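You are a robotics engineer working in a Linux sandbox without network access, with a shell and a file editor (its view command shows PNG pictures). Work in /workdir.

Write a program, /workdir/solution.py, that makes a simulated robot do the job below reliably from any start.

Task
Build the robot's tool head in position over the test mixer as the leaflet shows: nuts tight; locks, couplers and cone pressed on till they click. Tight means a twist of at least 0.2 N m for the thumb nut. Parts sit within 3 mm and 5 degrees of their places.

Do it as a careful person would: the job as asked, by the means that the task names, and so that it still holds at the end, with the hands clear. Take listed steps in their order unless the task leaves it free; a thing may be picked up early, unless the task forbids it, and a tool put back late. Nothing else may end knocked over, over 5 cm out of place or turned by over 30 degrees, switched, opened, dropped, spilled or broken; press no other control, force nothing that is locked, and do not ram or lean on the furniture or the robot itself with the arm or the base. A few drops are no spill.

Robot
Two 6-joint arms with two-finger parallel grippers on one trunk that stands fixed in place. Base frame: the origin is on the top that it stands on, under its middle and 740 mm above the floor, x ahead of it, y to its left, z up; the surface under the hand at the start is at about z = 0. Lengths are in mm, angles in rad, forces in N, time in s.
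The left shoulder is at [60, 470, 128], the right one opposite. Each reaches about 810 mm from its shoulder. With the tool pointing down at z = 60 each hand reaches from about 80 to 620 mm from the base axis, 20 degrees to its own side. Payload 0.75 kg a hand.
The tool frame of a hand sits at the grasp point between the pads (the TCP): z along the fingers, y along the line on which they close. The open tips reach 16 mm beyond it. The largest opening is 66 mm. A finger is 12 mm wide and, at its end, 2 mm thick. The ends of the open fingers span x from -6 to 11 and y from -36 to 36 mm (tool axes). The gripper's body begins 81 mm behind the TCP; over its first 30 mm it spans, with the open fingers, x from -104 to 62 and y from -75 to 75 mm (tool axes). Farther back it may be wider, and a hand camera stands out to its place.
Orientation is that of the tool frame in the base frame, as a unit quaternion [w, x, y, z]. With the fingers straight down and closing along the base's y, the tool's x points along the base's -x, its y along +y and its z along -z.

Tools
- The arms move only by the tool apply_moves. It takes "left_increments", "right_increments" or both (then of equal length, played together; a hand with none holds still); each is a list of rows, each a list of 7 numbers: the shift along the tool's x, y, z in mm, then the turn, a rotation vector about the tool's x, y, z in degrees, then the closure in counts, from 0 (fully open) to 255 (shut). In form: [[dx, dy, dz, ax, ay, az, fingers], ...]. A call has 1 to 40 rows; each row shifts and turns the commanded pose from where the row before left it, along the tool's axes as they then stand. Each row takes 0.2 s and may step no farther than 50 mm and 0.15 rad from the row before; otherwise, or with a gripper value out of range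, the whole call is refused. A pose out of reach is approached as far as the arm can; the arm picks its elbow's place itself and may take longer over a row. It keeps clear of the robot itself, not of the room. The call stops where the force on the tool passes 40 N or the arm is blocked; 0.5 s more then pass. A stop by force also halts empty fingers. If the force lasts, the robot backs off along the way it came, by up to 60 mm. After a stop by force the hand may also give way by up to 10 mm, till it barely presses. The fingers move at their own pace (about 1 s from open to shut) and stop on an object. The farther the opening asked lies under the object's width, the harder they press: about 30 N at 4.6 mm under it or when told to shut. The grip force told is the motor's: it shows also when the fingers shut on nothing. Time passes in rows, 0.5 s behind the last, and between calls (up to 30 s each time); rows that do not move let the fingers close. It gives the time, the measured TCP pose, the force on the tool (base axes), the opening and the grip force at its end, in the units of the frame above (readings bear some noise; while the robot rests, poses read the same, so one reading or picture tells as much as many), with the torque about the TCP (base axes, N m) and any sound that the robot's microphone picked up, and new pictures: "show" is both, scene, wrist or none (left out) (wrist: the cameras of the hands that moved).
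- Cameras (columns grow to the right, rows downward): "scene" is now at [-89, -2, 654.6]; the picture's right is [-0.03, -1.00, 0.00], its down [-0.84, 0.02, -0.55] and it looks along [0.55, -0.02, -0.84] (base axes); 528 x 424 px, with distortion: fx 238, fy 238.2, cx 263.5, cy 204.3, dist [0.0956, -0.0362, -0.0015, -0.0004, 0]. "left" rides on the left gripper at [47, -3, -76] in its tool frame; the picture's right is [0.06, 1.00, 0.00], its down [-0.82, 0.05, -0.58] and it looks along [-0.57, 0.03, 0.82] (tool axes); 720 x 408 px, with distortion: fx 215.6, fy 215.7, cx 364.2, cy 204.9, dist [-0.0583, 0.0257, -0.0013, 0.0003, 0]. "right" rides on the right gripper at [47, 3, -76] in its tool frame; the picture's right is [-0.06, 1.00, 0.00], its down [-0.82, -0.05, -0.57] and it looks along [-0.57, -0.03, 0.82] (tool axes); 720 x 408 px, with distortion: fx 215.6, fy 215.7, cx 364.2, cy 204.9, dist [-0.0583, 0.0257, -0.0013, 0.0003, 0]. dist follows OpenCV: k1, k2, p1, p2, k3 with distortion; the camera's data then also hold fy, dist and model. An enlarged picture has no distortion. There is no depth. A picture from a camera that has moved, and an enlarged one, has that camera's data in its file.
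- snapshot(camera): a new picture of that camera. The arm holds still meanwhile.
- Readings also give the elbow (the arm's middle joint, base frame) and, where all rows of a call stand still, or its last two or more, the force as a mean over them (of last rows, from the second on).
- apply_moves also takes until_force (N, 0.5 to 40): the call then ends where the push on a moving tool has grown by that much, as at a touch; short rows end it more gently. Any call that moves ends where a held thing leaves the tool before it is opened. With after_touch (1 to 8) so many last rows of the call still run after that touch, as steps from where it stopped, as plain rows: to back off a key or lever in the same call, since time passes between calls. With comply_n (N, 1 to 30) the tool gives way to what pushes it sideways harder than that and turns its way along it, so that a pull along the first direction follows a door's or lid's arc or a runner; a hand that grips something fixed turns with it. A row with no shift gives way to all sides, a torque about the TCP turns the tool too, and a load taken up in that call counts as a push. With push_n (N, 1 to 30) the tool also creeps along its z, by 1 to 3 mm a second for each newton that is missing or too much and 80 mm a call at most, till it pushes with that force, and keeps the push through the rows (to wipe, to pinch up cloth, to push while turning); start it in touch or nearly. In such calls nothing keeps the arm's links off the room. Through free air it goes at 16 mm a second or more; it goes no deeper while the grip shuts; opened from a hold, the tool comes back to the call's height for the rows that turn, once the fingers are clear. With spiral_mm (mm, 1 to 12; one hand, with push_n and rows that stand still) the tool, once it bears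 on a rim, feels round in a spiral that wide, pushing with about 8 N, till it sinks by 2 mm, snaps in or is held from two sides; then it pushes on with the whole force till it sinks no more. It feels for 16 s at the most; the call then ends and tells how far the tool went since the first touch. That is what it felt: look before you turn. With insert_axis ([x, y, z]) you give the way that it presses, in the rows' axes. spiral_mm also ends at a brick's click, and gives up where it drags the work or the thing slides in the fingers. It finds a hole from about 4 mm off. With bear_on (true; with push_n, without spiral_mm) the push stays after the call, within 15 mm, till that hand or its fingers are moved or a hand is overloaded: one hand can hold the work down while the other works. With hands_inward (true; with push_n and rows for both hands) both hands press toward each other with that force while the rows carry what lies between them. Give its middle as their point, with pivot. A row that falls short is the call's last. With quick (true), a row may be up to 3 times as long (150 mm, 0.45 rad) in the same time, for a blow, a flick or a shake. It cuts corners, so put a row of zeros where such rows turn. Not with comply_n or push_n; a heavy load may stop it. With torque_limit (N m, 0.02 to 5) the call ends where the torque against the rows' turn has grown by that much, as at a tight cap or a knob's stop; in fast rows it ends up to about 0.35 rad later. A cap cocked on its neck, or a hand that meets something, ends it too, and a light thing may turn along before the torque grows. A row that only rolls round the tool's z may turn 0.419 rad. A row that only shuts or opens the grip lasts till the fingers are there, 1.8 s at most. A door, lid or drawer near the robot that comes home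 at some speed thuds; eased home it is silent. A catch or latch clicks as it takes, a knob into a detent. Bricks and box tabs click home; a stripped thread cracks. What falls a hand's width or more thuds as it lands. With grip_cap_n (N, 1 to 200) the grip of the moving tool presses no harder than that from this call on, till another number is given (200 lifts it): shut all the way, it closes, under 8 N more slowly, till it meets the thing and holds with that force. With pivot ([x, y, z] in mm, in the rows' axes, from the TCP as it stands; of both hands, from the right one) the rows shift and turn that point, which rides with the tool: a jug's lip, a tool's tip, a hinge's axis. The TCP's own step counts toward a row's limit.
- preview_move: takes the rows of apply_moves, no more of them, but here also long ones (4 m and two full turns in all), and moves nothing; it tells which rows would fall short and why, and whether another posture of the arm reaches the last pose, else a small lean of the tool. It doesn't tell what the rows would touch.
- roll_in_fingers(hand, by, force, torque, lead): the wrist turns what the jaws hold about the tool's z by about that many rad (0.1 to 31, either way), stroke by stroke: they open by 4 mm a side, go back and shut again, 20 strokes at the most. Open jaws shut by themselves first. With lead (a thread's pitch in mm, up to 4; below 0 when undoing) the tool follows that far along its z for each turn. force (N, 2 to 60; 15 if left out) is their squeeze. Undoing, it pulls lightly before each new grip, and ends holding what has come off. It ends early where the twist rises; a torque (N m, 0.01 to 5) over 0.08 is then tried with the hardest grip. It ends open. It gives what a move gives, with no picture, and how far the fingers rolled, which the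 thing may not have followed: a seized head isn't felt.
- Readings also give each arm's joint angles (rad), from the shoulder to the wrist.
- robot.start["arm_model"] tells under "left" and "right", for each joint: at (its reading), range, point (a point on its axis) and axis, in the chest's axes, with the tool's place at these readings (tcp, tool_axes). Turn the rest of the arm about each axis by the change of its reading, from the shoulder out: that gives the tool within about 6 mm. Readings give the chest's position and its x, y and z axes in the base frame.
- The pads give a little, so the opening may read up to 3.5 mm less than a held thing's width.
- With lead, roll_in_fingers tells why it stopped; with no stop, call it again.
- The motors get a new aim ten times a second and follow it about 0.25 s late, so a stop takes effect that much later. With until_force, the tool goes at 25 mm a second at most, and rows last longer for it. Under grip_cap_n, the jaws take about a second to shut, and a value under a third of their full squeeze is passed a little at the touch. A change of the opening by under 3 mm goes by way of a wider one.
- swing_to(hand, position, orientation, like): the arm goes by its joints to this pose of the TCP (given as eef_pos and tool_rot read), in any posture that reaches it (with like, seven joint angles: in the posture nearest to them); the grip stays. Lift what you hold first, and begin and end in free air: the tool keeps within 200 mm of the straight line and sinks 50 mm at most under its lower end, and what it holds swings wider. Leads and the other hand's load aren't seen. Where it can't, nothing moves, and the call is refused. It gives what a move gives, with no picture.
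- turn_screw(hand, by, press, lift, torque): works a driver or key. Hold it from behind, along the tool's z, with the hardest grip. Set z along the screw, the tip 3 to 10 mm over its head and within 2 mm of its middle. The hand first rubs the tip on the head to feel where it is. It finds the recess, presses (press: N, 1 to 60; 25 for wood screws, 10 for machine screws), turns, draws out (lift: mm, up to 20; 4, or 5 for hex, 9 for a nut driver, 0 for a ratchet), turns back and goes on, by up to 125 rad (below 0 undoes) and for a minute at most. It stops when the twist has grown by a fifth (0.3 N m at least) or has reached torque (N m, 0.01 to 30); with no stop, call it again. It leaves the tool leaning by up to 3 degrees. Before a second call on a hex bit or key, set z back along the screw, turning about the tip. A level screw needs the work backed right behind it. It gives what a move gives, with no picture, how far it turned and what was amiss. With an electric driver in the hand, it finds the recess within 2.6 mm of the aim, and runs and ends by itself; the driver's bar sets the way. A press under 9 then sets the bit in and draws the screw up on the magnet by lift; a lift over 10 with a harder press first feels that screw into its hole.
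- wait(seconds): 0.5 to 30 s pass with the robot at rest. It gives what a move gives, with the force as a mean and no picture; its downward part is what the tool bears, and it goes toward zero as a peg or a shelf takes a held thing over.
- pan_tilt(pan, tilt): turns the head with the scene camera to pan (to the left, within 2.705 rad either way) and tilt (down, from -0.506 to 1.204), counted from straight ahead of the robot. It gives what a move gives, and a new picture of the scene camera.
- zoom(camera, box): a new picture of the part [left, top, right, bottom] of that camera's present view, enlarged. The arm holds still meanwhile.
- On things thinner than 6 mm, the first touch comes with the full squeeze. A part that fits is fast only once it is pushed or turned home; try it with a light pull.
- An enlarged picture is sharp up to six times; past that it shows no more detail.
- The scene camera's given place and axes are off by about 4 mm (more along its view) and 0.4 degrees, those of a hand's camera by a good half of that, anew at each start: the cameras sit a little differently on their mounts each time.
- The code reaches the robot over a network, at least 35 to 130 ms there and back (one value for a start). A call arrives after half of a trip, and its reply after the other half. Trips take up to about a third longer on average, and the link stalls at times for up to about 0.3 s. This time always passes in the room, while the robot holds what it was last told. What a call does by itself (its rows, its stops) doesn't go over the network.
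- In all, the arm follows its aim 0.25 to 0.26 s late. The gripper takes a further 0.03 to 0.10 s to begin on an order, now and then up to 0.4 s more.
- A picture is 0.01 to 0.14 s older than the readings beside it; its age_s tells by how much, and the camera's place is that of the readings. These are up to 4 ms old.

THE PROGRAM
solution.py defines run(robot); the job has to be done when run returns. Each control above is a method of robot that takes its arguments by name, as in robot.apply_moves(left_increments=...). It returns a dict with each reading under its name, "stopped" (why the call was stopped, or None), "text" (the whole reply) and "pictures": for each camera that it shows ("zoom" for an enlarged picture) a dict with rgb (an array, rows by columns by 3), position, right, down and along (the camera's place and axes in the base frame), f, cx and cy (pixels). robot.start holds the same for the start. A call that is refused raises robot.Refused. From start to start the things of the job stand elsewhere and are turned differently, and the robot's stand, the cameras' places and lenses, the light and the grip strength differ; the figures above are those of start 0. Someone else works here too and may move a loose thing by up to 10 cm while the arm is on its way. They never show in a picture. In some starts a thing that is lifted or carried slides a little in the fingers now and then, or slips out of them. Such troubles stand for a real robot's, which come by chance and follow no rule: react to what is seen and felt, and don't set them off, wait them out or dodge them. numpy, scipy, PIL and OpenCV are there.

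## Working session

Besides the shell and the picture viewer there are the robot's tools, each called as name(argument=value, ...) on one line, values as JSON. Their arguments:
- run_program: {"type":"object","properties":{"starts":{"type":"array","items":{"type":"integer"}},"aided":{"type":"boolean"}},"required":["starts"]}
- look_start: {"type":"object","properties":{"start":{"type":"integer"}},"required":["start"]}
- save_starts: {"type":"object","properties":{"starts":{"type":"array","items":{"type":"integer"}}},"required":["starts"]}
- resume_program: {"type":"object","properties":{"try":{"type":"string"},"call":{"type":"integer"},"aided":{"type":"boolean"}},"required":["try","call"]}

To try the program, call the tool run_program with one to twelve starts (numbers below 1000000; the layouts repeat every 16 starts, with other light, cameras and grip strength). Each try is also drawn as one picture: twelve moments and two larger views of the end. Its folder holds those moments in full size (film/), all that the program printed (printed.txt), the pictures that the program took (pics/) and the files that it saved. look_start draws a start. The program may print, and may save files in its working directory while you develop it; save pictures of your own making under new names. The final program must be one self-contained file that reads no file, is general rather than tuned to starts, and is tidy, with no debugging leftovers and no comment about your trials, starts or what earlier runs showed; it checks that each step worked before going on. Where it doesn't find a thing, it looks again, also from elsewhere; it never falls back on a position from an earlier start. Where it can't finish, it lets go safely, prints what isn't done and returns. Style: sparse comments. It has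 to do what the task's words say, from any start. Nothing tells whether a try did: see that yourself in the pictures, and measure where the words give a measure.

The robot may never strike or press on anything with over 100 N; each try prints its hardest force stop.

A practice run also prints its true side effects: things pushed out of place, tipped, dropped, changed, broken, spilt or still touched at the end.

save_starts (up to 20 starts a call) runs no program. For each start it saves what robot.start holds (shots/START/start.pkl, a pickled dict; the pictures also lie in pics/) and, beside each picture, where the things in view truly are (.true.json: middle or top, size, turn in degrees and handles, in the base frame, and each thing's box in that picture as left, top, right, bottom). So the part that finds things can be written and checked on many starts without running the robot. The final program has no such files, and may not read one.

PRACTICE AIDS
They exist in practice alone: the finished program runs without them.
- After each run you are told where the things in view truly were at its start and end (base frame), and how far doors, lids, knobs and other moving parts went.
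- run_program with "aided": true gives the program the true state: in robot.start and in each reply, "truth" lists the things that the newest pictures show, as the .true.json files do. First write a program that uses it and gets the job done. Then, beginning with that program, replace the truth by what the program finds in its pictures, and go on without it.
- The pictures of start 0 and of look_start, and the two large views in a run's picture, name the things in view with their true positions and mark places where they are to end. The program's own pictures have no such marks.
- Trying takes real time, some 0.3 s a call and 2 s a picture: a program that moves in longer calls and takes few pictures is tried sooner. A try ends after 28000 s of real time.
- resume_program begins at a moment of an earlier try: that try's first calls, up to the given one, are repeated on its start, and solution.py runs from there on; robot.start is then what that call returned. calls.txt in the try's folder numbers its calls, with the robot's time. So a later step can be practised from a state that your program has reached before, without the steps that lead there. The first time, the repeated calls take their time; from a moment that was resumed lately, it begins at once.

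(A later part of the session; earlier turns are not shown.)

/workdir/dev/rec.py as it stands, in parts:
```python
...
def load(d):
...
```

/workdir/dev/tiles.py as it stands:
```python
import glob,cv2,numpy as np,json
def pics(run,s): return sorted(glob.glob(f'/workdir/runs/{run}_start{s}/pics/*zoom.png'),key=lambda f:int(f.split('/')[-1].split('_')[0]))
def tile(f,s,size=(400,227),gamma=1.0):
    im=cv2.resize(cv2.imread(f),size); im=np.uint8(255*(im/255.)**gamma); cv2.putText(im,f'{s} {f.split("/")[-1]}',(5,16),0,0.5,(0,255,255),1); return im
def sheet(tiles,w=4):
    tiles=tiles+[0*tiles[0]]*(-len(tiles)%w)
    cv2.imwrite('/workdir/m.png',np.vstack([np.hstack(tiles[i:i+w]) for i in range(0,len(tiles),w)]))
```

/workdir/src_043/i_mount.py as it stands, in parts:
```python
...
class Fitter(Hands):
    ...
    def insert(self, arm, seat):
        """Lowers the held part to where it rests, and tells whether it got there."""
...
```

View /workdir/m.png

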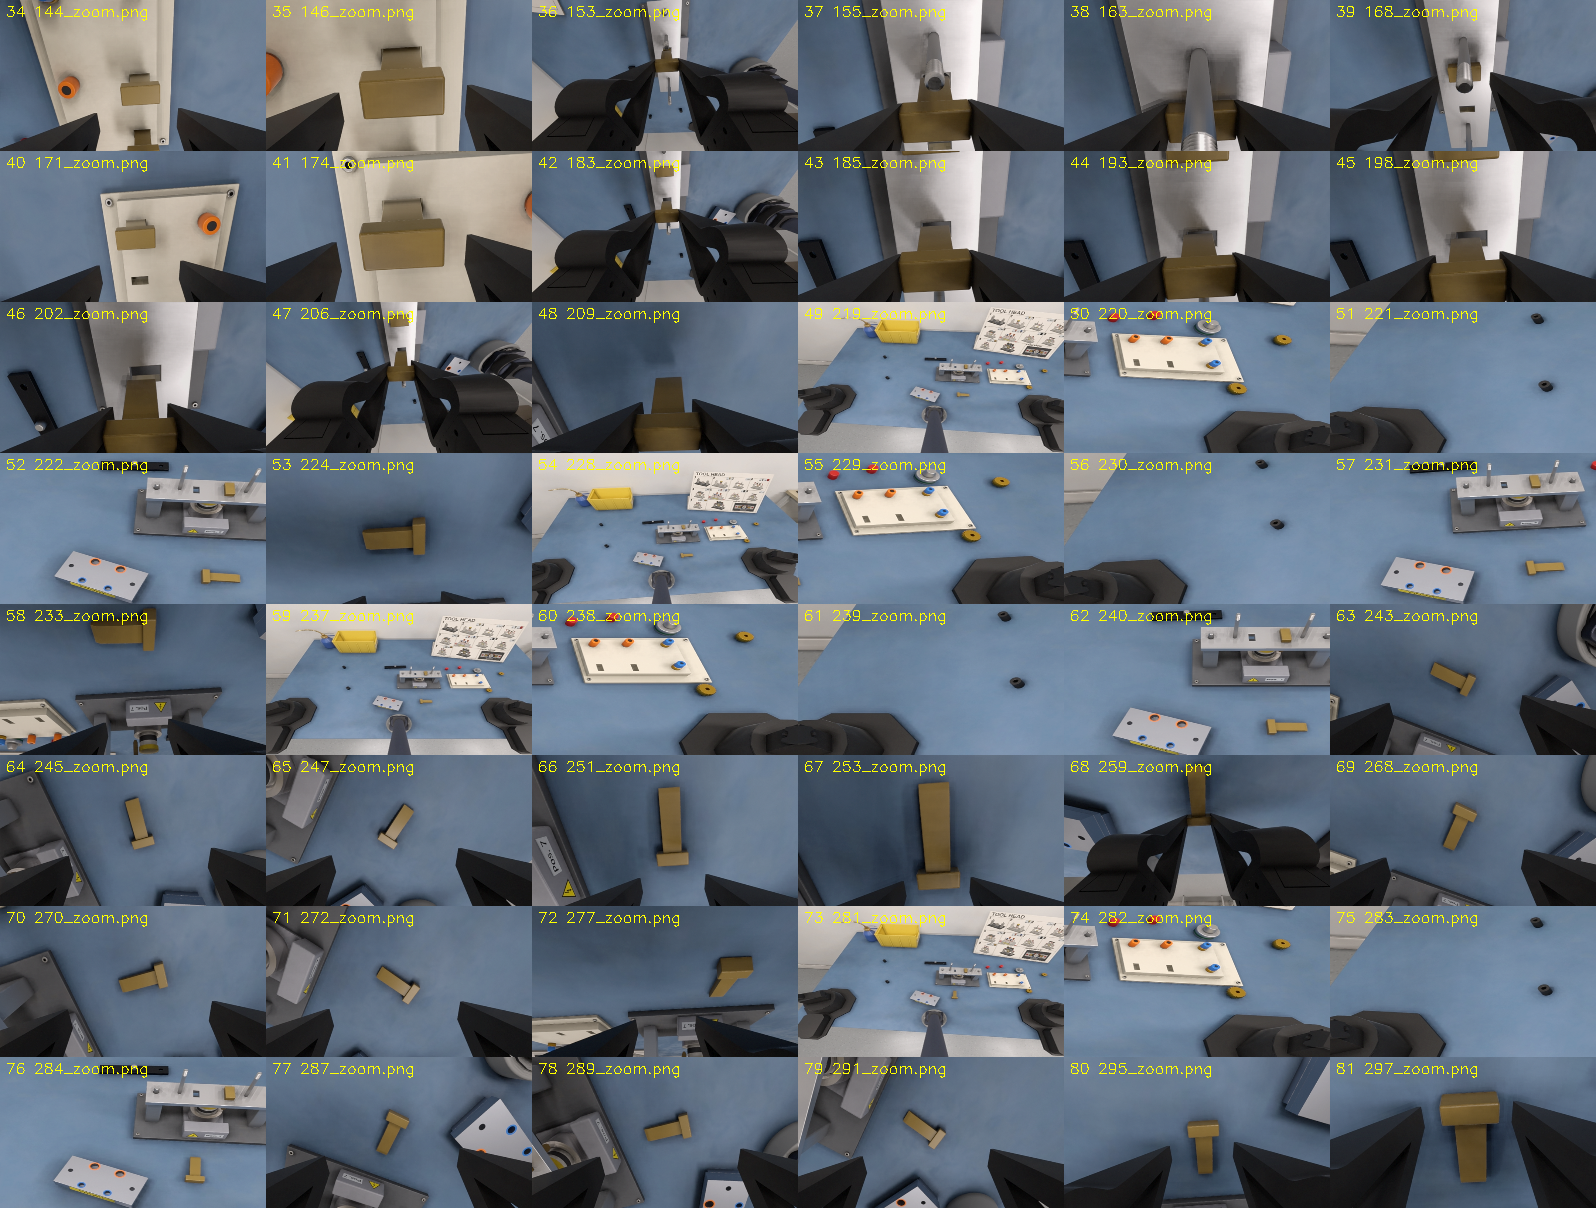

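```bash
cd /workdir && python3 - <<'E'
import sys; sys.path.insert(0,'dev')
from tiles import *
p=pics('044',55)
def head(f): return json.load(open(f[:-3]+'json'))['position'][2]>600
t=[tile(f,i,(266,151),0.8) for i,f in list(enumerate(p))[82:175] if not head(f)]
print(len(t))
sheet(t[:18]+t[-42:-12],6)
E
```

```text
82
```

View /workdir/m.png

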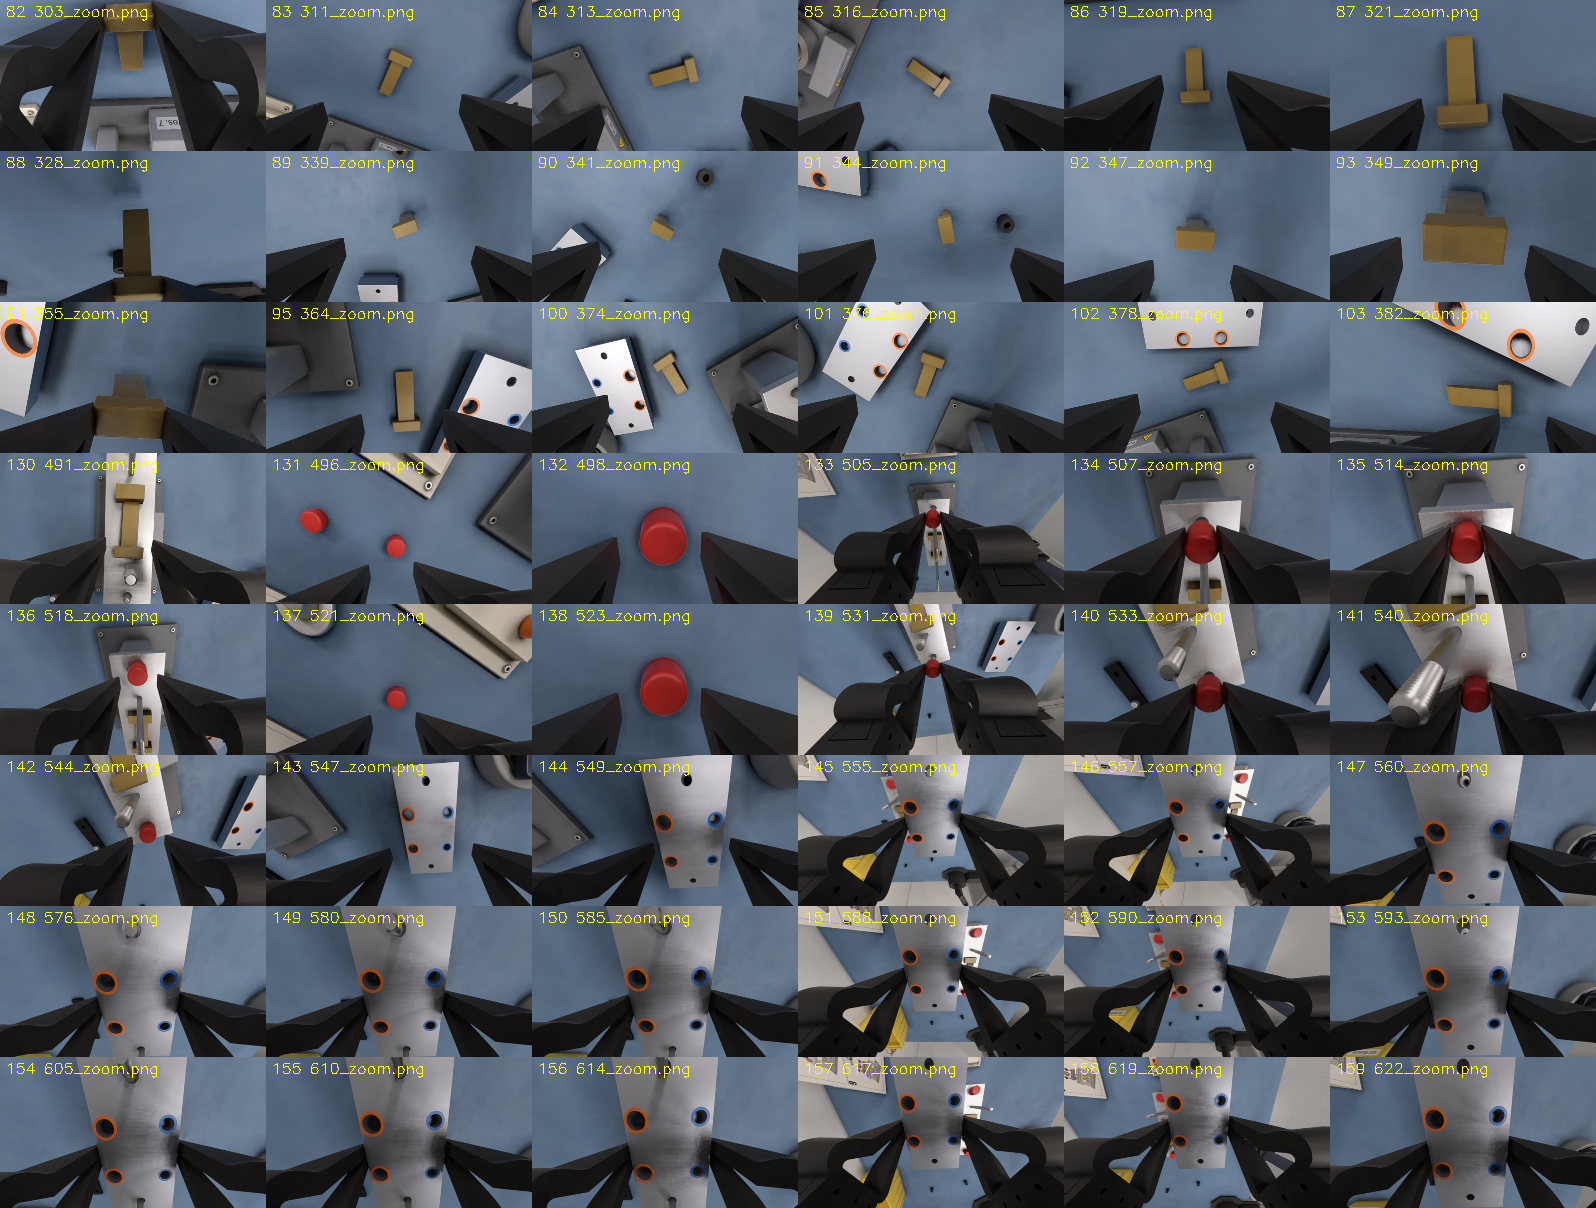

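```bash
cd /workdir && python3 - <<'E'
import sys; sys.path.insert(0,'dev')
from tiles import *
S=(266,151)
p=pics('044',55)
t=[tile(p[i],i,S,0.8) for i in range(119,131)]
for s in (63,66):
    p=pics('044',s)
    def head(f): return json.load(open(f[:-3]+'json'))['position'][2]>600
    k=[i for i,f in enumerate(p) if head(f) and i>5][0]
    t+=[tile(p[i],f'{s}:{i}',S,0.8) for i in range(k-9,k)]+[tile(p[i],f'{s}:{i}',S,0.8) for i in (k+7,k+8,k+9)]
sheet(t,6)
E
```

```text
(no output)
```

View /workdir/m.png

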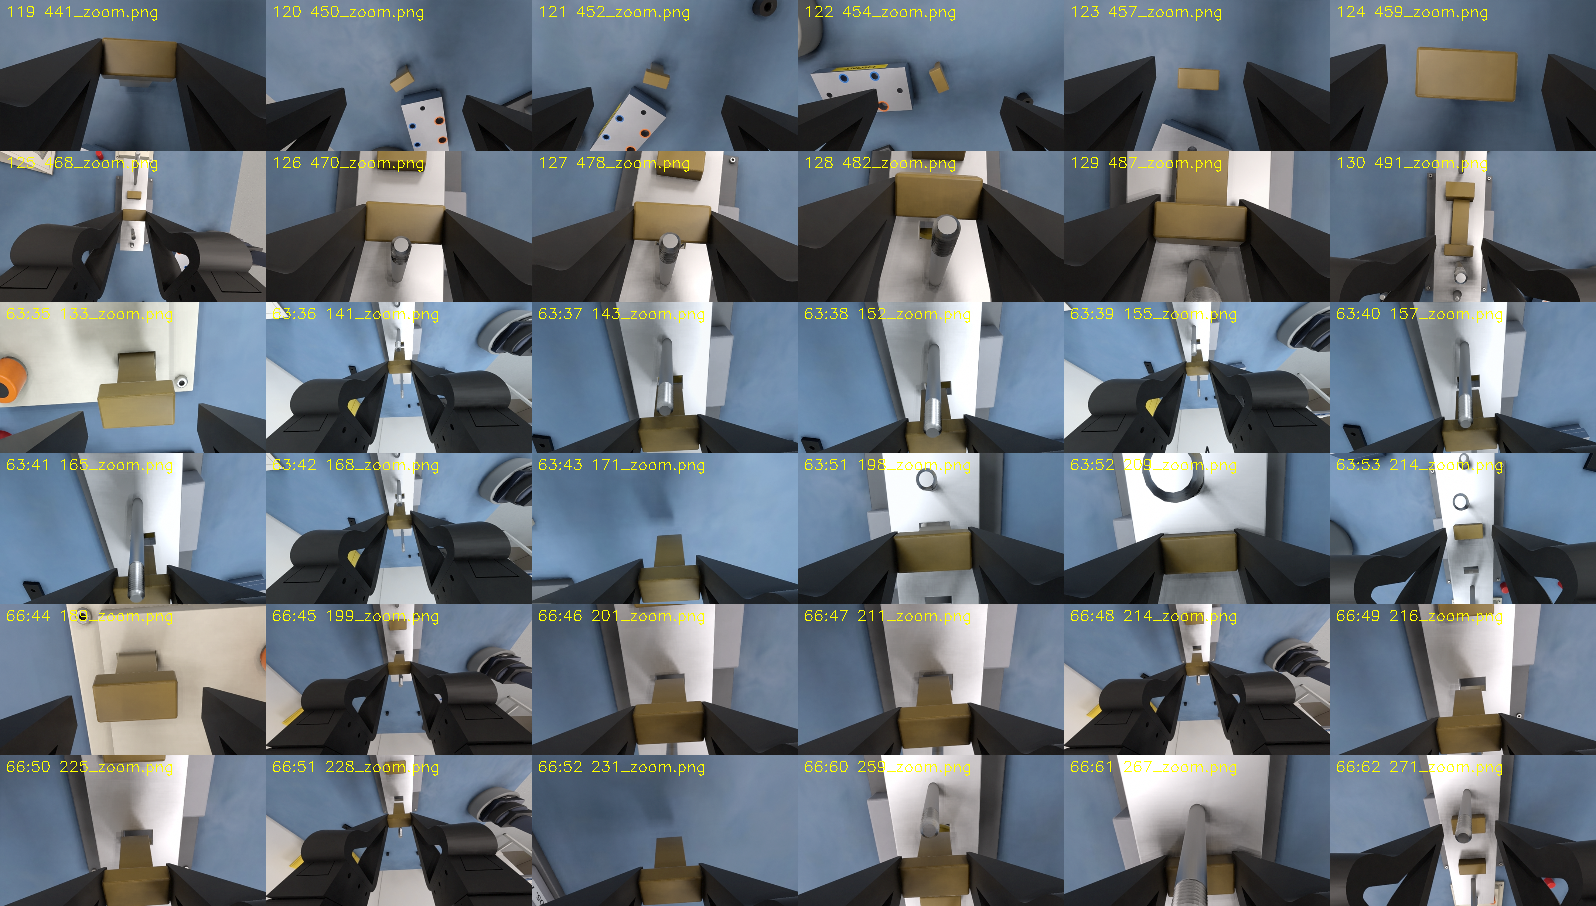

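```bash
cd /workdir && python3 - <<'E'
import sys; sys.path.insert(0,'dev')
from tiles import *
S=(266,151)
p=pics('044',57)
def head(f): return json.load(open(f[:-3]+'json'))['position'][2]>600
q=[(i,f) for i,f in enumerate(p)][-72:]
print([f.split('/')[-1].split('_')[0]+('H' if head(f) else '') for i,f in q])
t=[tile(f,i,S,0.8) for i,f in q if not head(f)][8:-6]
sheet(t[:42],6)
p=pics('044',63)
print([f.split('/')[-1].split('_')[0]+('H' if head(f) else '') for f in p[-40:]])
E
```

```text
['460', '464', '469', '471', '478', '480', '491', '496', '500', '502', '508', '510', '514', '518', '521', '673', '675', '677', '684', '687', '690', '694', '700', '758', '760', '773', '775', '789', '793H', '794H', '795H', '796H', '799', '808', '810', '818', '820', '832', '837H', '838H', '839H', '840H', '843', '850', '852', '859', '861', '872', '876H', '877H', '878H', '879H', '882', '890', '892', '900', '902', '911', '915H', '916H', '917H', '918H', '921', '935', '937', '966', '970', '972', '979', '981', '985', '990']
['545', '557', '559', '567', '571', '576', '578', '584', '586', '592', '596', '598', '755', '757', '759', '765', '774', '776', '789', '791', '798', '802', '804', '820', '822', '920', '922', '928', '932H', '933H', '934H', '935H', '938', '981', '986', '988', '997', '999', '1008', '1012']
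```

View /workdir/m.png

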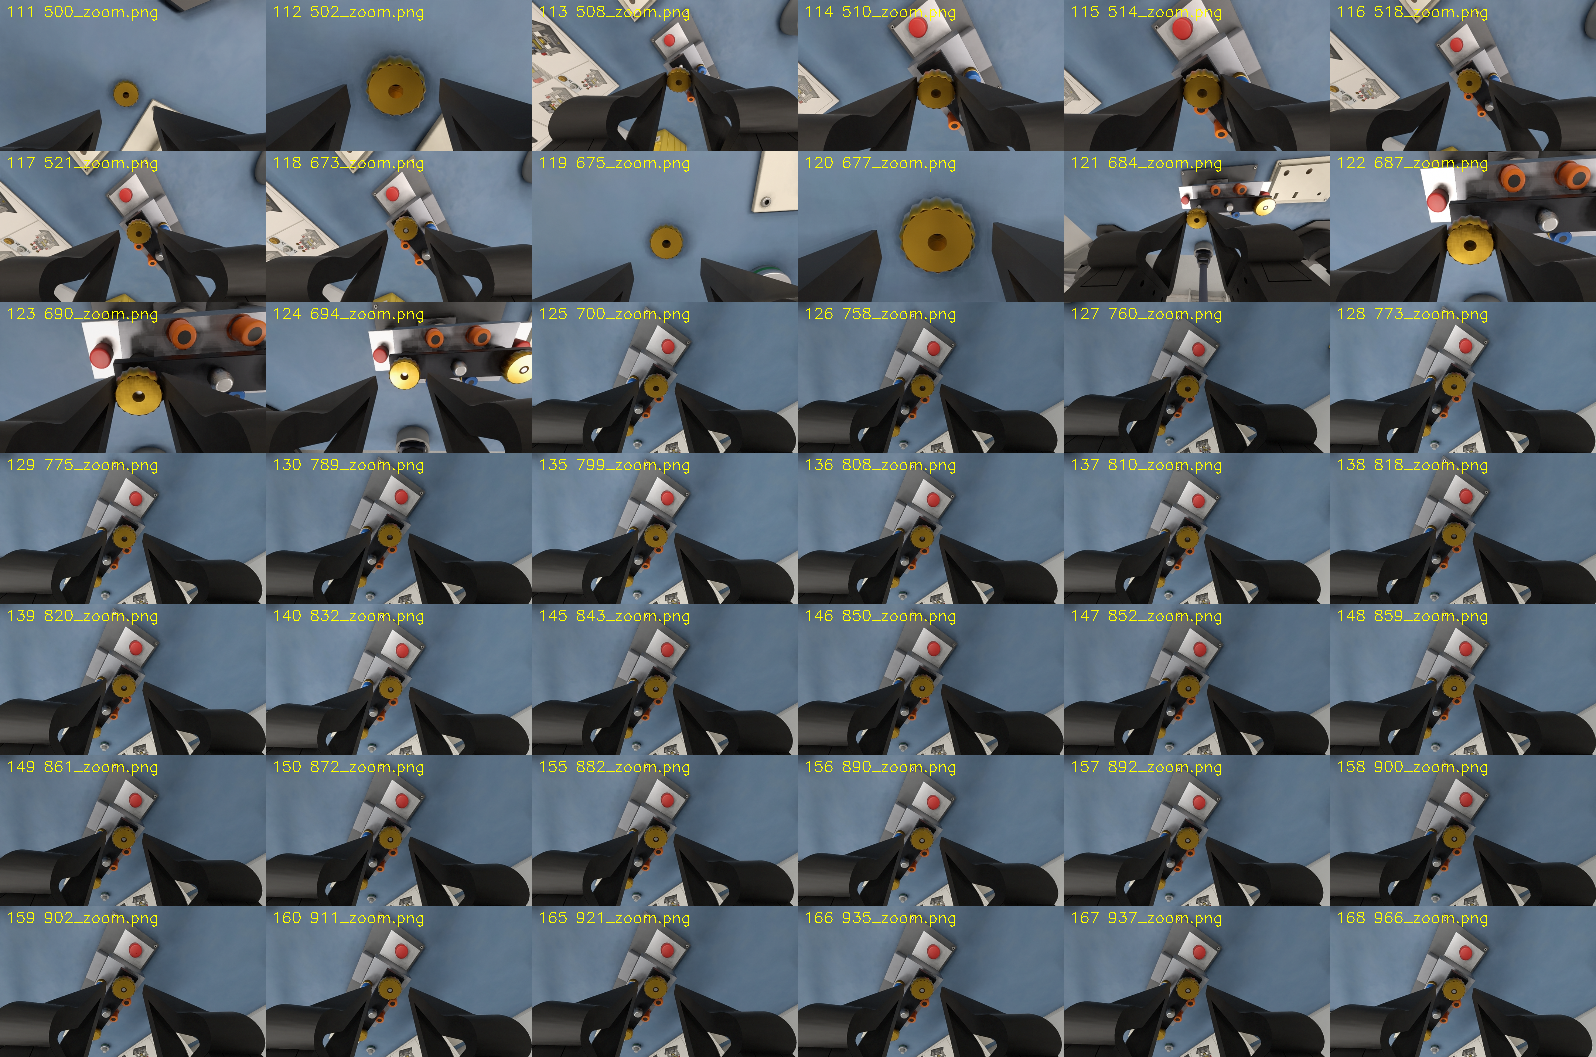

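```bash
cd /workdir && grep -n "#dev" src/h_*.py src/i_*.py src/f_*.py | cut -c1-200; ls src; cat dev/span.sh
```

```text
src/h_hands.py:1:from g_table import *  #dev
src/h_hands.py:76:        DEV.say('examined', kind.name, point, *(() if T is None else (float(tilt_of(T)), T[:3, 3], T[:3, 2])))  #dev
src/h_hands.py:116:        DEV.log('  slid', slid.score, slid.x * [1, 1, 1, 57.3, 57.3, 57.3], 'snug', snug.score)  #dev
src/h_hands.py:117:        DEV.fit('held ' + arm.load.kind.name, pic, fit, load, others)  #dev
src/h_hands.py:118:        if np.abs(fit.x * [1, 1, 1, 57.3, 57.3, 57.3]).max() > 1.5: DEV.say('SLID', fit.score, fit.x * [1, 1, 1, 57.3, 57.3, 57.3])  #dev
src/h_hands.py:145:        DEV.say('gripped', kind.name, arm.opening)  #dev
src/h_hands.py:152:        DEV.log('  off', off * [1, 1, 1, 57.3, 57.3, 57.3])  #dev
src/i_mount.py:1:from h_hands import *  #dev
src/i_mount.py:74:            DEV.say('lowered', kind.name, arm.part[:3, 3] - seat[:3, 3])  #dev
src/i_mount.py:80:                DEV.say('felt', kind.name, arm.part[:3, 3] - seat[:3, 3])  #dev
src/i_mount.py:82:            DEV.say('stands', arm.part[:3, 3] - seat[:3, 3], float(tilt_of(arm.part)))  #dev
src/i_mount.py:113:        DEV.say('pressed', self.heard('snap') - clicks, depth, arm.force)  #dev
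src/i_mount.py:128:        if best: DEV.fit('check ' + kind.name, pic, best[0], [(kind.shape, best[1])], others)  #dev
src/i_mount.py:129:        if best: DEV.say('checked', kind.name, best[0].score, (best[0].move @ best[1])[:3, 3] - seat[:3, 3])  #dev
src/i_mount.py:180:        DEV.truth(arm, nut)  #dev
src/i_mount.py:186:        DEV.truth(arm, nut)  #dev
src/i_mount.py:219:            DEV.say('twist', arm.opening, float(nut.thread), float(arm.q[5]), arm.twist, carry(arm.tool, pivot) - centre[:3, 3])  #dev
src/f_plan.py:1:from e_arm import *  #dev
a_geom.py
b_vision.py
c_parts.py
d_survey.py
e_arm.py
f_plan.py
g_table.py
h_hands.py
i_mount.py
j_job.py
#!/bin/bash
# span.sh RUN FROM TO [regex] [width]
sed 's/  */ /g; s/\[ /[/g; s/ \]/]/g; s/; the commanded pose is now the measured one//; s/ dq \[.*lead \[[^]]*\]//' /workdir/runs/$1/dev.txt | awk -F'[][]' -v a=$2 -v b=$3 '$2>=a && $2<=b' | grep -E "${4:-.}" | cut -c1-${5:-170}
```

```bash
cd /workdir && dev/span.sh 042_start41 760 812 "." 200 | grep -v "^\[[0-9]*\]  *fit\|slid" | tail -50; grep -c "is not fast" runs/03[6-9]*/dev.txt runs/04*/dev.txt | grep -v ":0"
```

```text
[760] ## checked thumb nut 0.81 [-0.1 0.3 5.1]
[761] went r [270. -560. 290.] miss [-0.4 -0.9 2.8] [-0. -0.2 -0.5] F [-6.1 4.2 -7.9] w 36.80
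[762] went l [286. -2.3 214.] miss [1.3 -2.2 1.5] [-2.4 -1.1 0.1] F [-9.4 21.7 -10.6] w 35.00
[764] went l [286. -2.3 206.] miss [1. -1.2 1.] [-1.2 -0.9 -0.1] F [2.5 -3. 3.8] w 36.80
[765] ## checked thumb nut 0.78 [-0.3 1.1 7.3]
[766] went l [289.2 -2.8 190.5] miss [0.7 -0.2 -0.8] [0. 0.2 -0.3] F [-1.9 3.4 2.2] w 36.80
[768] ## twist 25.30 5.78 0.69 0.03 [2. -0.8 -1.2]
[771] went l [289.2 -2.8 190.4] miss [0.2 0.3 5.1] [-0.5 -0.4 0.2] F [2.4 -2.3 -2.8] w 37.10
[772] went l [289.2 -2.8 190.4] miss [-0.3 0.3 -1.4] [0.2 0.2 0.2] F [-9.1 21. -8.9] w 37.10
[774] ## twist 25.40 5.56 0.68 0.02 [1.9 0.5 -1.9]
[776] went l [286. -2.3 206.] miss [0.1 -0.7 1.4] [-1.2 -0.5 -0.] F [-9.2 21. -9.8] w 37.60
[777] ## checked thumb nut 0.82 [-0.4 0.8 7.4]
[778] went l [286. -2.3 206.] miss [-0.2 -0.7 1.4] [-1.2 -0.6 0.1] F [-0.6 -0.2 2.6] w 37.60
[779] ## checked thumb nut 0.80 [-0.3 0.7 6.9]
[780] went l [289.2 -3.3 190.3] miss [0.8 -0.1 -3.9] [0.4 0.3 -0.2] F [-0.9 -0.4 3.9] w 37.60
[781] went l [289.2 -3.3 190.3] miss [1. 1.1 1.5] [-0.2 -0.2 -0.1] F [6.8 -15.3 4.] w 37.60
[782] went l [289.2 -3.3 190.3] miss [-0.5 0.7 4.6] [-0.4 0. -0.1] F [11. -20.9 7.3] w 37.60
[783] went l [289.2 -3.3 190.3] miss [-0.8 1.1 -5.4] [0.4 0.1 -0.1] F [6.1 -10.3 6.5] w 37.60
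[784] went l [289.2 -3.3 190.3] miss [-1.1 1.8 1.5] [-0.4 -0.2 0.2] F [9.6 -22.8 7.7] w 37.60
[786] ## twist 25.20 5.34 0.68 0.07 [2.3 3.7 1.2]
[788] went l [286. -2.3 206.] miss [-0.5 -0.5 -0.7] [-0.9 -0.3 -0.2] F [-4.8 13. -5.] w 37.00
[789] ## checked thumb nut 0.79 [0. 0.7 6.3]
[790] went l [286. -2.3 206.] miss [-1.3 -1.3 -0.1] [-0.9 -0.4 -0.1] F [-9.4 20. -9.6] w 37.00
[791] ## checked thumb nut 0.81 [-0.5 0.9 7.2]
[792] went l [289. -3. 190.2] miss [-0.4 -0.2 0.1] [0.1 -0.1 -0.] F [-6.3 12.8 -4.3] w 37.00
[794] ## twist 26.10 5.12 0.68 0.06 [2. 0.3 0.]
[797] went l [289. -3. 190.1] miss [1. -0.5 3.5] [-0.2 -0.1 0.] F [-0.9 2. -5.8] w 36.90
[798] went l [289. -3. 190.1] miss [1. -0.5 3.9] [-0.2 -0.1 0.] F [6.5 -12.6 3.2] w 36.90
[799] went l [289. -3. 190.1] miss [-0.1 -0.8 4.] [-0.2 -0.1 0.] F [8.6 -16.7 4.6] w 36.90
[800] went l [289. -3. 190.1] miss [-0.2 -0.6 3.7] [-0.2 -0.1 0.] F [9. -21.3 7.4] w 36.90
[801] went l [289. -3. 190.1] miss [-0.5 0. 2.] [0.1 -0. 0.] F [10.6 -24.3 8.] w 36.90
[803] ## twist 25.00 4.90 0.69 0.05 [2.2 0.8 1.2]
[806] went l [289. -3. 189.9] miss [0. 0.9 -0.1] [-0.1 -0.1 -0.1] F [10.6 -23. 6.7] w 37.30
[808] ## twist 25.50 4.68 0.69 0.03 [2.2 1.3 -0.7]
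[810] went l [286. -2.3 206.] miss [-0.8 -1. 2.1] [-1.1 -0.4 -0.2] F [-10.5 20.6 -10.] w 37.30
[811] ## checked thumb nut 0.81 [-0.5 0.9 6.4]
[811] ## TROUBLE the thumb nut is not fast
[812] went l [284.2 -2.1 227.9] miss [0.2 -0.6 0.8] [-3.4 -1.4 0.3] F [11.2 -24.1 9.8] w 37.30
runs/039_start41/dev.txt:7
runs/041_start31/dev.txt:8
runs/041_start36/dev.txt:3
runs/041_start37/dev.txt:3
runs/041_start41/dev.txt:6
runs/042_start31/dev.txt:1
runs/042_start41/dev.txt:2
```

```bash
cd /workdir && grep -h "lowered gripper finger" runs/03[0-9]*/dev.txt runs/04*/dev.txt | wc -l; grep "felt gripper finger" runs/03[0-9]*/dev.txt runs/04*/dev.txt | sed 's/  */ /g' | cut -c1-150 | head -30
```

```text
107
runs/031_start12/dev.txt:[162] ## felt gripper finger [ 1. 0.9 43.2]
runs/031_start17/dev.txt:[167] ## felt gripper finger [ 0.8 3.7 43.4]
runs/031_start17/dev.txt:[182] ## felt gripper finger [-1.8 2.1 0.4]
runs/031_start29/dev.txt:[160] ## felt gripper finger [-0. 0.4 44.8]
runs/031_start29/dev.txt:[172] ## felt gripper finger [ 0.7 0.8 45.1]
runs/034_start17/dev.txt:[169] ## felt gripper finger [-1.1 1.6 -0. ]
runs/034_start8/dev.txt:[179] ## felt gripper finger [ 0.9 3.8 43.8]
runs/034_start8/dev.txt:[192] ## felt gripper finger [-0.2 1.7 1.8]
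runs/035_start6/dev.txt:[131] ## felt gripper finger [-0.7 0.6 0.2]
runs/036_start12/dev.txt:[134] ## felt gripper finger [-1. 0.4 0.5]
runs/036_start4/dev.txt:[212] ## felt gripper finger [-2. 1.1 -0. ]
runs/036_start4/dev.txt:[237] ## felt gripper finger [-0.7 1.7 0.8]
runs/037_start19/dev.txt:[188] ## felt gripper finger [-0.8 0.3 41.9]
runs/037_start19/dev.txt:[198] ## felt gripper finger [ 1.7 3. 43. ]
runs/037_start24/dev.txt:[190] ## felt gripper finger [-0.2 -0.5 -0.3]
runs/038_start25/dev.txt:[192] ## felt gripper finger [1.5 1.5 3.2]
runs/038_start26/dev.txt:[240] ## felt gripper finger [-0.4 1.7 -1.1]
runs/038_start27/dev.txt:[169] ## felt gripper finger [-0.2 0.2 -6.4]
runs/038_start27/dev.txt:[194] ## felt gripper finger [ 1.7 -0.6 44. ]
runs/038_start27/dev.txt:[206] ## felt gripper finger [-0.7 1. 0.8]
runs/038_start30/dev.txt:[139] ## felt gripper finger [ 1.4 8.8 40.6]
runs/039_start34/dev.txt:[159] ## felt gripper finger [ 0.7 2.4 44.5]
runs/039_start35/dev.txt:[166] ## felt gripper finger [-1.8 0.5 0.2]
runs/039_start37/dev.txt:[174] ## felt gripper finger [ 3.2 3.2 43.6]
runs/039_start40/dev.txt:[167] ## felt gripper finger [-0. 0.3 2.6]
runs/042_start41/dev.txt:[147] ## felt gripper finger [ 2.4 0.8 43.2]
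```

```bash
cd /workdir && sed -n 1,25p dev/rec.py; python3 - <<'E'
import sys; sys.path.insert(0,'dev')
import rec,glob,collections
L=rec.load('042_start41')
print(type(L),len(L)); e=L[-1]; print(type(e), [type(x) for x in e] if isinstance(e,tuple) else e.keys())
E
grep -n "def log\|def say\|def call\|stopped" dev/devtools.py | head
```

```text
"""Development recorder: logs every call of the robot with its reply."""
import pickle, time
class Rec:
    def __init__(s,robot,start=None):
        s._r=robot; s.start=start or robot.start; s.Refused=robot.Refused; s.n=0
        s.f=open('log.pkl','wb'); s.put('start',{},s.start)
    def put(s,name,kw,r):
        r=dict(r)
        r['pictures']={c:{k:v for k,v in p.items() if k!='rgb'} for c,p in (r.get('pictures') or {}).items()}
        pickle.dump((name,kw,r),s.f); s.f.flush()
    def note(s,tag,**kw):
        pickle.dump(('note',dict(kw,tag=tag),{}),s.f); s.f.flush()
    def __getattr__(s,name):
        fn=getattr(s._r,name)
        def call(**kw):
            r=fn(**kw); s.n+=1; s.put(name,kw,r); return r
        return call
def load(d):
    import glob, numpy as np
    from PIL import Image
    out=[]
    with open(d+'/log.pkl','rb') as f:
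        while True:
            try: out.append(pickle.load(f))
            except EOFError: break
5:    def log(s,*a):
10:    def say(s,*a): s.log('##',*a)Traceback (most recent call last):
  File "<stdin>", line 3, in <module>
  File "/workdir/dev/rec.py", line 22, in load
    with open(d+'/log.pkl','rb') as f:
         ~~~~^^^^^^^^^^^^^^^^^^^
FileNotFoundError: [Errno 2] No such file or directory: '042_start41/log.pkl'
```

```bash
cd /workdir && for a in "039_start34 140 175" "039_start37 156 180" "042_start41 130 152"; do echo == $a; dev/span.sh $a "went|##|held|saw|obs" 150 | tail -22; done
```

```text
== 039_start34 140 175
[157] went r [290.5 -78.6 163.4] miss [0.2 0.4 5.6] [0.5 -0.4 -0.1] F [-3. -5.2 8.4] w 26.60
[157] ## lowered gripper finger [0.6 0.9 46.4]
[158] REPLY the right tool went since the first touch: [-0.2, 0.8, -1.8]
[159] ## felt gripper finger [0.7 2.4 44.5]
[160] fit#52 held gripper finger 0.66 129 x [-0.6 -0.2 -0.4 0.3 -0. 0.] sd [0.2 0.2 0.3 0.3 0.5 0.4]
[160] ## stands [1.4 2.4 44.7] 1.30
[161] went r [290.8 -77.9 176.2] miss [-0.2 0.6 0.2] [0.4 -0. -0.] F [1.2 3. -5.8] w 26.60
[162] went r [290.3 -79.2 188.2] miss [-0.6 0.2 0.4] [-0.1 0.1 0.3] F [9.7 17.5 5.8] w 26.60
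[163] fit#53 held gripper finger 0.90 47 x [0.3 -0.2 -0.2 0.2 0.9 0.1] sd [0.2 0.1 0.3 0.3 0.2 0.4]
[164] went r [290.1 -79.1 174.1] miss [-0.7 -0.3 -0.2] [-0.3 0.1 -0.1] F [8.6 16.3 5.] w 26.60
[165] fit#55 held gripper finger 0.85 146 x [-0. 0.1 -0.4 -0.2 1.2 -0.1] sd [0.2 0.1 0.3 0.2 0.2 0.3]
[166] went r [290.2 -79.4 171.7] miss [0.4 -0. -2.2] [-0.1 0.1 -0.3] F [7.2 13. 5.2] w 26.60
[167] went r [290.2 -79.4 171.7] miss [0.4 0.4 -1.2] [-0.1 0.1 0.1] F [7.6 11.9 5.] w 26.60
[168] went r [290.2 -79.4 161.6] miss [-0.7 0.3 0.6] [0.1 -0.1 0.1] F [5.7 11.3 2.3] w 26.60
[169] went r [290.2 -79.4 152.6] miss [-0.1 0.9 -0.5] [-0.1 0.2 0.] F [0.9 3.1 6.1] w 26.60
[170] went r [290.2 -79.4 143.6] miss [0. 0.3 -0.4] [0. 0. 0.1] F [3.4 7.7 5.5] w 26.60
[171] went r [290.2 -79.4 134.6] miss [-0.1 0.3 0.6] [0.1 0.1 0.1] F [0.9 5. 6.9] w 26.60
[172] went r [290.2 -79.4 125.6] miss [-0.8 0.4 -0.5] [-0.1 0.1 -0.] F [0.7 1.6 5.2] w 26.60
[173] went r [290.2 -79.4 118.7] miss [-0.6 0.6 3.] [-0.2 0.1 0.] F [3.3 6.6 16.7] w 26.60
[173] ## lowered gripper finger [-0.7 0.4 -0.]
[174] fit#57 held gripper finger 0.91 60 x [0.1 0. -0.2 0.1 -0.2 -0.2] sd [0.1 0.4 0.3 0.4 0.4 0.3]
[174] ## stands [-0.3 0.2 -0.1] 0.15
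== 039_start37 156 180
[163] fit#46 held gripper finger 0.86 47 x [-0.8 -0. 0.5 -0.2 0.4 0.1] sd [0.2 0.1 0.3 0.3 0.3 0.4]
[164] went r [287.6 -170.9 173.8] miss [1. -0.3 0.8] [-0.1 0.2 0.1] F [0.2 2.4 5.6] w 27.00
[165] fit#48 held gripper finger 0.82 137 x [-0.1 0.1 -0. -0.2 -0.1 -0.1] sd [0.1 0.1 0.3 0.2 0.3 0.3]
[166] went r [287.6 -171. 171.8] miss [0.7 -1.4 -2.2] [-0.4 0.1 -0.] F [3.1 3.1 4.9] w 27.00
[167] went r [287.6 -171. 171.8] miss [-0.6 -0.4 -2.9] [-0.1 0.3 -0.1] F [2. 1.8 3.7] w 27.00
[168] went r [287.6 -171. 171.8] miss [-1.1 -0.9 -3.] [-0.3 0.2 0.] F [3.7 3.5 3.7] w 27.00
[169] went r [287.6 -171. 171.8] miss [-1.1 -1.5 -2.7] [-0.5 0.2 -0.2] F [-1. -1.7 0.3] w 27.00
[170] went r [287.6 -171. 171.8] miss [-0.7 -1.1 -2.2] [-0.3 0.2 -0.1] F [-4.5 -3.7 -1.7] w 27.00
[171] went r [287.6 -171. 160.6] miss [1.3 1.7 6.8] [0.6 -0.5 -0.2] F [3.6 2.9 19.2] w 27.00
[172] went r [287.6 -171. 160.6] miss [1.5 1.9 6.8] [0.7 -0.5 -0.1] F [2.7 2.9 15.5] w 27.00
[172] ## lowered gripper finger [1.9 2.6 45.6]
[173] REPLY the right tool went since the first touch: [0.3, -0.4, -2.3]
[174] ## felt gripper finger [3.2 3.2 43.6]
[175] fit#50 held gripper finger 0.80 146 x [0.6 -0.3 -3. 0.3 4.5 0.1] sd [0.2 0.1 0.4 0.2 0.3 0.3]
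[175] ## SLID 0.80 [0.6 -0.3 -3. 0.3 4.5 0.1]
[175] ## stands [3.8 -1.3 46.5] 3.29
[176] went r [289.7 -169.2 172.8] miss [0.1 0.3 0.5] [0. 0.1 -0.1] F [0.1 0.1 -7.7] w 27.00
[177] went r [287.4 -171.1 185.] miss [-0.5 1.3 6.3] [0.5 -0.4 0.2] F [0.4 1.4 4.8] w 27.00
[178] fit#51 held gripper finger 0.82 47 x [-0. -0.1 0.7 0.4 -1.7 -0.2] sd [0.2 0.1 0.3 0.2 0.5 0.4]
[178] ## SLID 0.82 [-0. -0.1 0.7 0.4 -1.7 -0.2]
[179] went r [287.4 -170.8 171.6] miss [2.3 0.8 3.9] [0.3 -0.4 -0.2] F [1.8 0.4 5.8] w 27.00
[180] fit#53 held gripper finger 0.82 136 x [-0.2 0.2 -0.2 0.2 0.6 -0.] sd [0.2 0.1 0.3 0.2 0.4 0.4]
== 042_start41 130 152
[134] ## gripped gripper finger 26.80
[135] went r [263. -286.3 91.3] miss [0.4 0.4 -0.] [-0.2 0.2 0.] F [-1. 0. -8.2] w 26.80
[136] went r [263.4 -285.9 136.3] miss [-0.3 -0.6 -0.8] [0.1 0.1 0.2] F [0.3 0.7 -7.9] w 26.80
[137] went r [286.2 -70.8 189.3] miss [-2.6 -1.9 -1.4] [-0.1 0. -0.2] F [9.2 16.5 5.2] w 26.80
[138] fit#40 held gripper finger 0.89 45 x [-0.4 -0.1 0.3 0.1 0.8 0.4] sd [0.2 0.1 0.3 0.3 0.2 0.4]
[139] went r [286.1 -71.4 175.6] miss [-1.5 -0.3 -1.3] [-0.2 -0.1 0.] F [8.6 15.6 3.7] w 26.80
[140] fit#42 held gripper finger 0.88 130 x [-0. 0.1 -0. -0.1 -0.1 -0.1] sd [0.1 0.1 0.3 0.2 0.2 0.3]
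[141] went r [286.2 -71.4 173.5] miss [-1.4 -0.6 -1.6] [-0.3 0.3 0.2] F [-3.6 -4.7 0.7] w 26.80
[142] went r [286.2 -71.4 173.5] miss [-0.2 -0.6 -1.1] [-0.2 0.1 0.] F [5.4 10.2 3.4] w 26.80
[143] went r [286.2 -71.4 173.5] miss [0.3 0.1 -0.8] [-0. -0.2 -0.1] F [7.4 11. 4.6] w 26.80
[144] went r [286.2 -71.4 163.8] miss [0.3 0.2 6.1] [0.2 -0.3 -0.1] F [2.3 5.4 16.] w 26.80
[145] went r [286.2 -71.4 163.8] miss [0.4 1.1 5.8] [0.8 -0.3 -0.2] F [3.6 8.9 19.] w 26.80
[145] ## lowered gripper finger [0.7 1.8 46.1]
[146] REPLY the right tool went since the first touch: [1.4, -2.2, -2.9]
[147] ## felt gripper finger [2.4 0.8 43.2]
[148] fit#44 held gripper finger 0.80 148 x [-0.5 -0.3 -2.4 0.1 6.7 -0.2] sd [0.2 0.1 0.4 0.2 0.5 0.4]
[148] ## SLID 0.80 [-0.5 -0.3 -2.4 0.1 6.7 -0.2]
[148] ## stands [3.3 -5.4 46.] 4.84
[149] went r [288.5 -73. 175.] miss [-0.7 -1.3 -2.2] [-0.1 0.2 0.] F [-1. -0.2 -6.5] w 26.80
[150] went r [286. -72.9 187.3] miss [-0. -1. 0.6] [0. -0. -0.3] F [8.3 14.6 4.1] w 26.80
[151] fit#45 held gripper finger 0.82 47 x [0.1 -0.1 0.5 0.2 -1.1 -0.4] sd [0.2 0.1 0.3 0.3 0.3 0.4]
[152] went r [285.9 -72.6 173.7] miss [1.3 0. 3.1] [0.3 -0.2 -0.1] F [1.1 2.4 5.6] w 26.80
```

```bash
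cd /workdir && python3 - <<'E'
import pickle,glob,collections,re
def load(d):
    out=[]
    with open(d+'/log.pkl','rb') as f:
        while True:
            try: out.append(pickle.load(f))
            except EOFError: break
    return out
for d in sorted(glob.glob('runs/039*')+glob.glob('runs/04[12]*')):
    L=[(k,r) for n,k,r in load(d) if 'torque_limit' in k]
    bad=[(k,r) for k,r in L if r['stopped'] or 'out of reach' in r['text']]
    print(d,len(L),len(bad),collections.Counter((list(k)[0][0],re.sub(r'[\d.]+','#',str(r['stopped']))[:70]) for k,r in bad))
    if d.endswith('042_start41'):
        for k,r in bad[:3]: print('   ',r['clock'],r['stopped'],len(list(k.values())[0]))
E
dev/span.sh 042_start41 812 1100 "twist|TROUBLE|checked" 100 | awk '{printf "%s | ", $0} NR%2==0{print ""}' | tail -32
```

```text
runs/039_start31 54 0 Counter()
runs/039_start32 54 0 Counter()
runs/039_start33 54 0 Counter()
runs/039_start34 54 0 Counter()
runs/039_start35 54 0 Counter()
runs/039_start36 54 0 Counter()
runs/039_start37 54 0 Counter()
runs/039_start38 54 0 Counter()
runs/039_start39 54 0 Counter()
runs/039_start40 54 0 Counter()
runs/039_start41 0 0 Counter()
runs/039_start42 54 0 Counter()
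runs/041_start31 0 0 Counter()
runs/041_start36 54 0 Counter()
runs/041_start37 54 0 Counter()
runs/041_start41 54 0 Counter()
runs/042_start31 55 0 Counter()
runs/042_start41 52 0 Counter()
[835] ## twist 26.20 3.98 0.69 0.02 [1. -0.6 0.3] | [841] ## twist 25.20 3.76 0.68 0.07 [1.5 -0.3 -1.7] | 
[848] ## twist 25.20 3.54 0.69 0.06 [1.2 -0.5 -0.1] | [855] ## twist 25.80 3.32 0.69 0.08 [1.2 -0.8 1.6] | 
[863] ## twist 25.70 3.10 0.69 0.03 [1.6 -1.8 -3.7] | [871] ## twist 25.00 2.88 0.68 0.08 [2. -0.5 -2.1] | 
[877] ## twist 25.70 2.66 0.69 0.03 [1.7 -0.1 1.4] | [884] ## twist 25.60 2.44 0.68 0.05 [1.6 -0.6 1.6] | 
[889] ## twist 25.10 2.22 0.69 0.08 [2.1 0.7 1.8] | [892] ## checked thumb nut 0.80 [-0.5 1.2 3.8] | 
[894] ## checked thumb nut 0.80 [-0.2 1. 3.3] | [899] ## twist 25.70 2.00 0.69 0.01 [1.8 1.8 -1.] | 
[902] ## checked thumb nut 0.81 [-0.2 0.6 2.8] | [902] ## TROUBLE the thumb nut is not fast | 
[912] ## checked thumb nut 0.82 [-0.3 0.9 3.] | [918] ## twist 26.10 1.57 0.69 0.03 [1.9 0.4 -3.2] | 
[923] ## twist 25.40 1.35 0.68 -0.01 [1.5 -0.1 1.] | [928] ## twist 25.30 1.13 0.69 0.04 [1.7 0.3 1.] | 
[936] ## twist 25.60 0.91 0.69 0.05 [2. 1.8 -0.7] | [939] ## checked thumb nut 0.81 [-0.4 0.8 2.7] | 
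[941] ## checked thumb nut 0.79 [-0.4 0.9 2.6] | [944] ## twist 25.70 0.69 0.68 0.05 [1.9 -0.9 -2.3] | 
[952] ## twist 25.40 0.47 0.69 0.02 [2.3 0.5 0.4] | [960] ## twist 25.70 0.25 0.69 0.04 [1.8 -0.6 0.4] | 
[965] ## twist 25.90 0.16 -0.14 0.08 [0. -0.5 -1.] | [966] ## twist 25.90 0.14 -0.02 0.06 [0.3 -0.4 -1.] | 
[967] ## twist 25.90 0.12 0.10 0.05 [0.3 -0.2 -1.2] | [968] ## twist 25.90 0.10 0.22 0.05 [0.3 -0.1 -1.1] | 
[969] ## twist 25.90 0.09 0.34 0.04 [0.6 -0. -1.2] | [970] ## twist 25.90 0.07 0.46 0.04 [0.8 -0.2 -1.1] | 
[971] ## twist 25.90 0.05 0.58 0.03 [1. -0.2 -1.1] | [972] ## twist 25.90 0.03 0.70 0.01 [1.1 -0.3 -1.1] | 
[977] ## twist 25.60 0.01 -0.58 0.09 [-0.4 -1.4 1.8] | [978] ## twist 25.40 -0.01 -0.46 0.05 [-0.2 -1.3 1.8] | 
[979] ## twist 25.40 -0.03 -0.35 0.01 [0.4 -1.4 1.4] | [980] ## twist 25.40 -0.05 -0.23 0.04 [0.6 -1.3 1.3] | 
[981] ## twist 25.40 -0.07 -0.10 0.03 [0.7 -1.3 1.3] | [982] ## twist 25.40 -0.08 0.01 0.01 [0.6 -1.2 1.5] | 
[983] ## twist 25.40 -0.10 0.13 0.08 [0.6 -1. 1.3] | [984] ## twist 25.30 -0.12 0.25 0.04 [0.8 -1. 1.5] | 
[985] ## twist 25.30 -0.14 0.37 0.04 [1. -0.9 1.4] | [986] ## twist 25.30 -0.16 0.49 0.03 [1.1 -0.8 1.4] | 
[987] ## twist 25.30 -0.18 0.61 0.06 [1.1 -0.6 1.3] | [992] ## twist 25.90 -0.20 -0.59 0.02 [-0.4 -1.3 0.4] | 
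[993] ## twist 25.90 -0.22 -0.47 0.04 [-0.3 -1.1 0.4] | [994] ## twist 25.90 -0.23 -0.35 0.07 [-0.1 -1. 0.4] | 
[995] ## twist 25.90 -0.25 -0.23 0.09 [-0. -0.9 0.3] | [996] ## twist 25.90 -0.27 -0.10 0.10 [-0.1 -0.8 0.2] | 
[997] ## twist 25.90 -0.29 0.01 0.13 [0.1 -0.8 0.2] | [998] ## twist 25.90 -0.31 0.13 0.14 [0.2 -0.7 0.1] | 
[999] ## twist 25.90 -0.33 0.24 0.16 [0.6 -0.5 0.2] | [1000] ## twist 25.90 -0.35 0.37 0.14 [0.7 0.9 -0.2] | 
[1001] ## twist 25.30 -0.37 0.49 0.04 [0.9 1.7 -0.6] | [1002] ## twist 25.20 -0.39 0.60 0.20 [1.6 2.8 -0.8] | 
[1005] ## checked thumb nut 0.81 [-0.2 1.1 1.6] | [1007] ## checked thumb nut 0.82 [-0.3 0.9 1.7] | 
[1011] ## twist 25.60 -0.40 -0.59 0.17 [-1. -1.1 -1.4] | [1012] ## twist 25.30 -0.42 -0.48 0.23 [-0.9 -0.8 -1.5] | 
[1013] ## twist 25.50 -0.44 -0.36 0.29 [-0.9 -0.4 -1.6] | [1014] ## twist 25.50 -0.45 -0.30 0.32 [-0.6 -0.2 -1.5] | 
[1017] ## checked thumb nut 0.81 [-0.2 0.8 1.3] | [1052] ## checked changer cone 0.79 [0.1 -0.4 -0.4] | 
[1067] ## checked changer cone 0.81 [-0.1 -0. -0.4] | 
```

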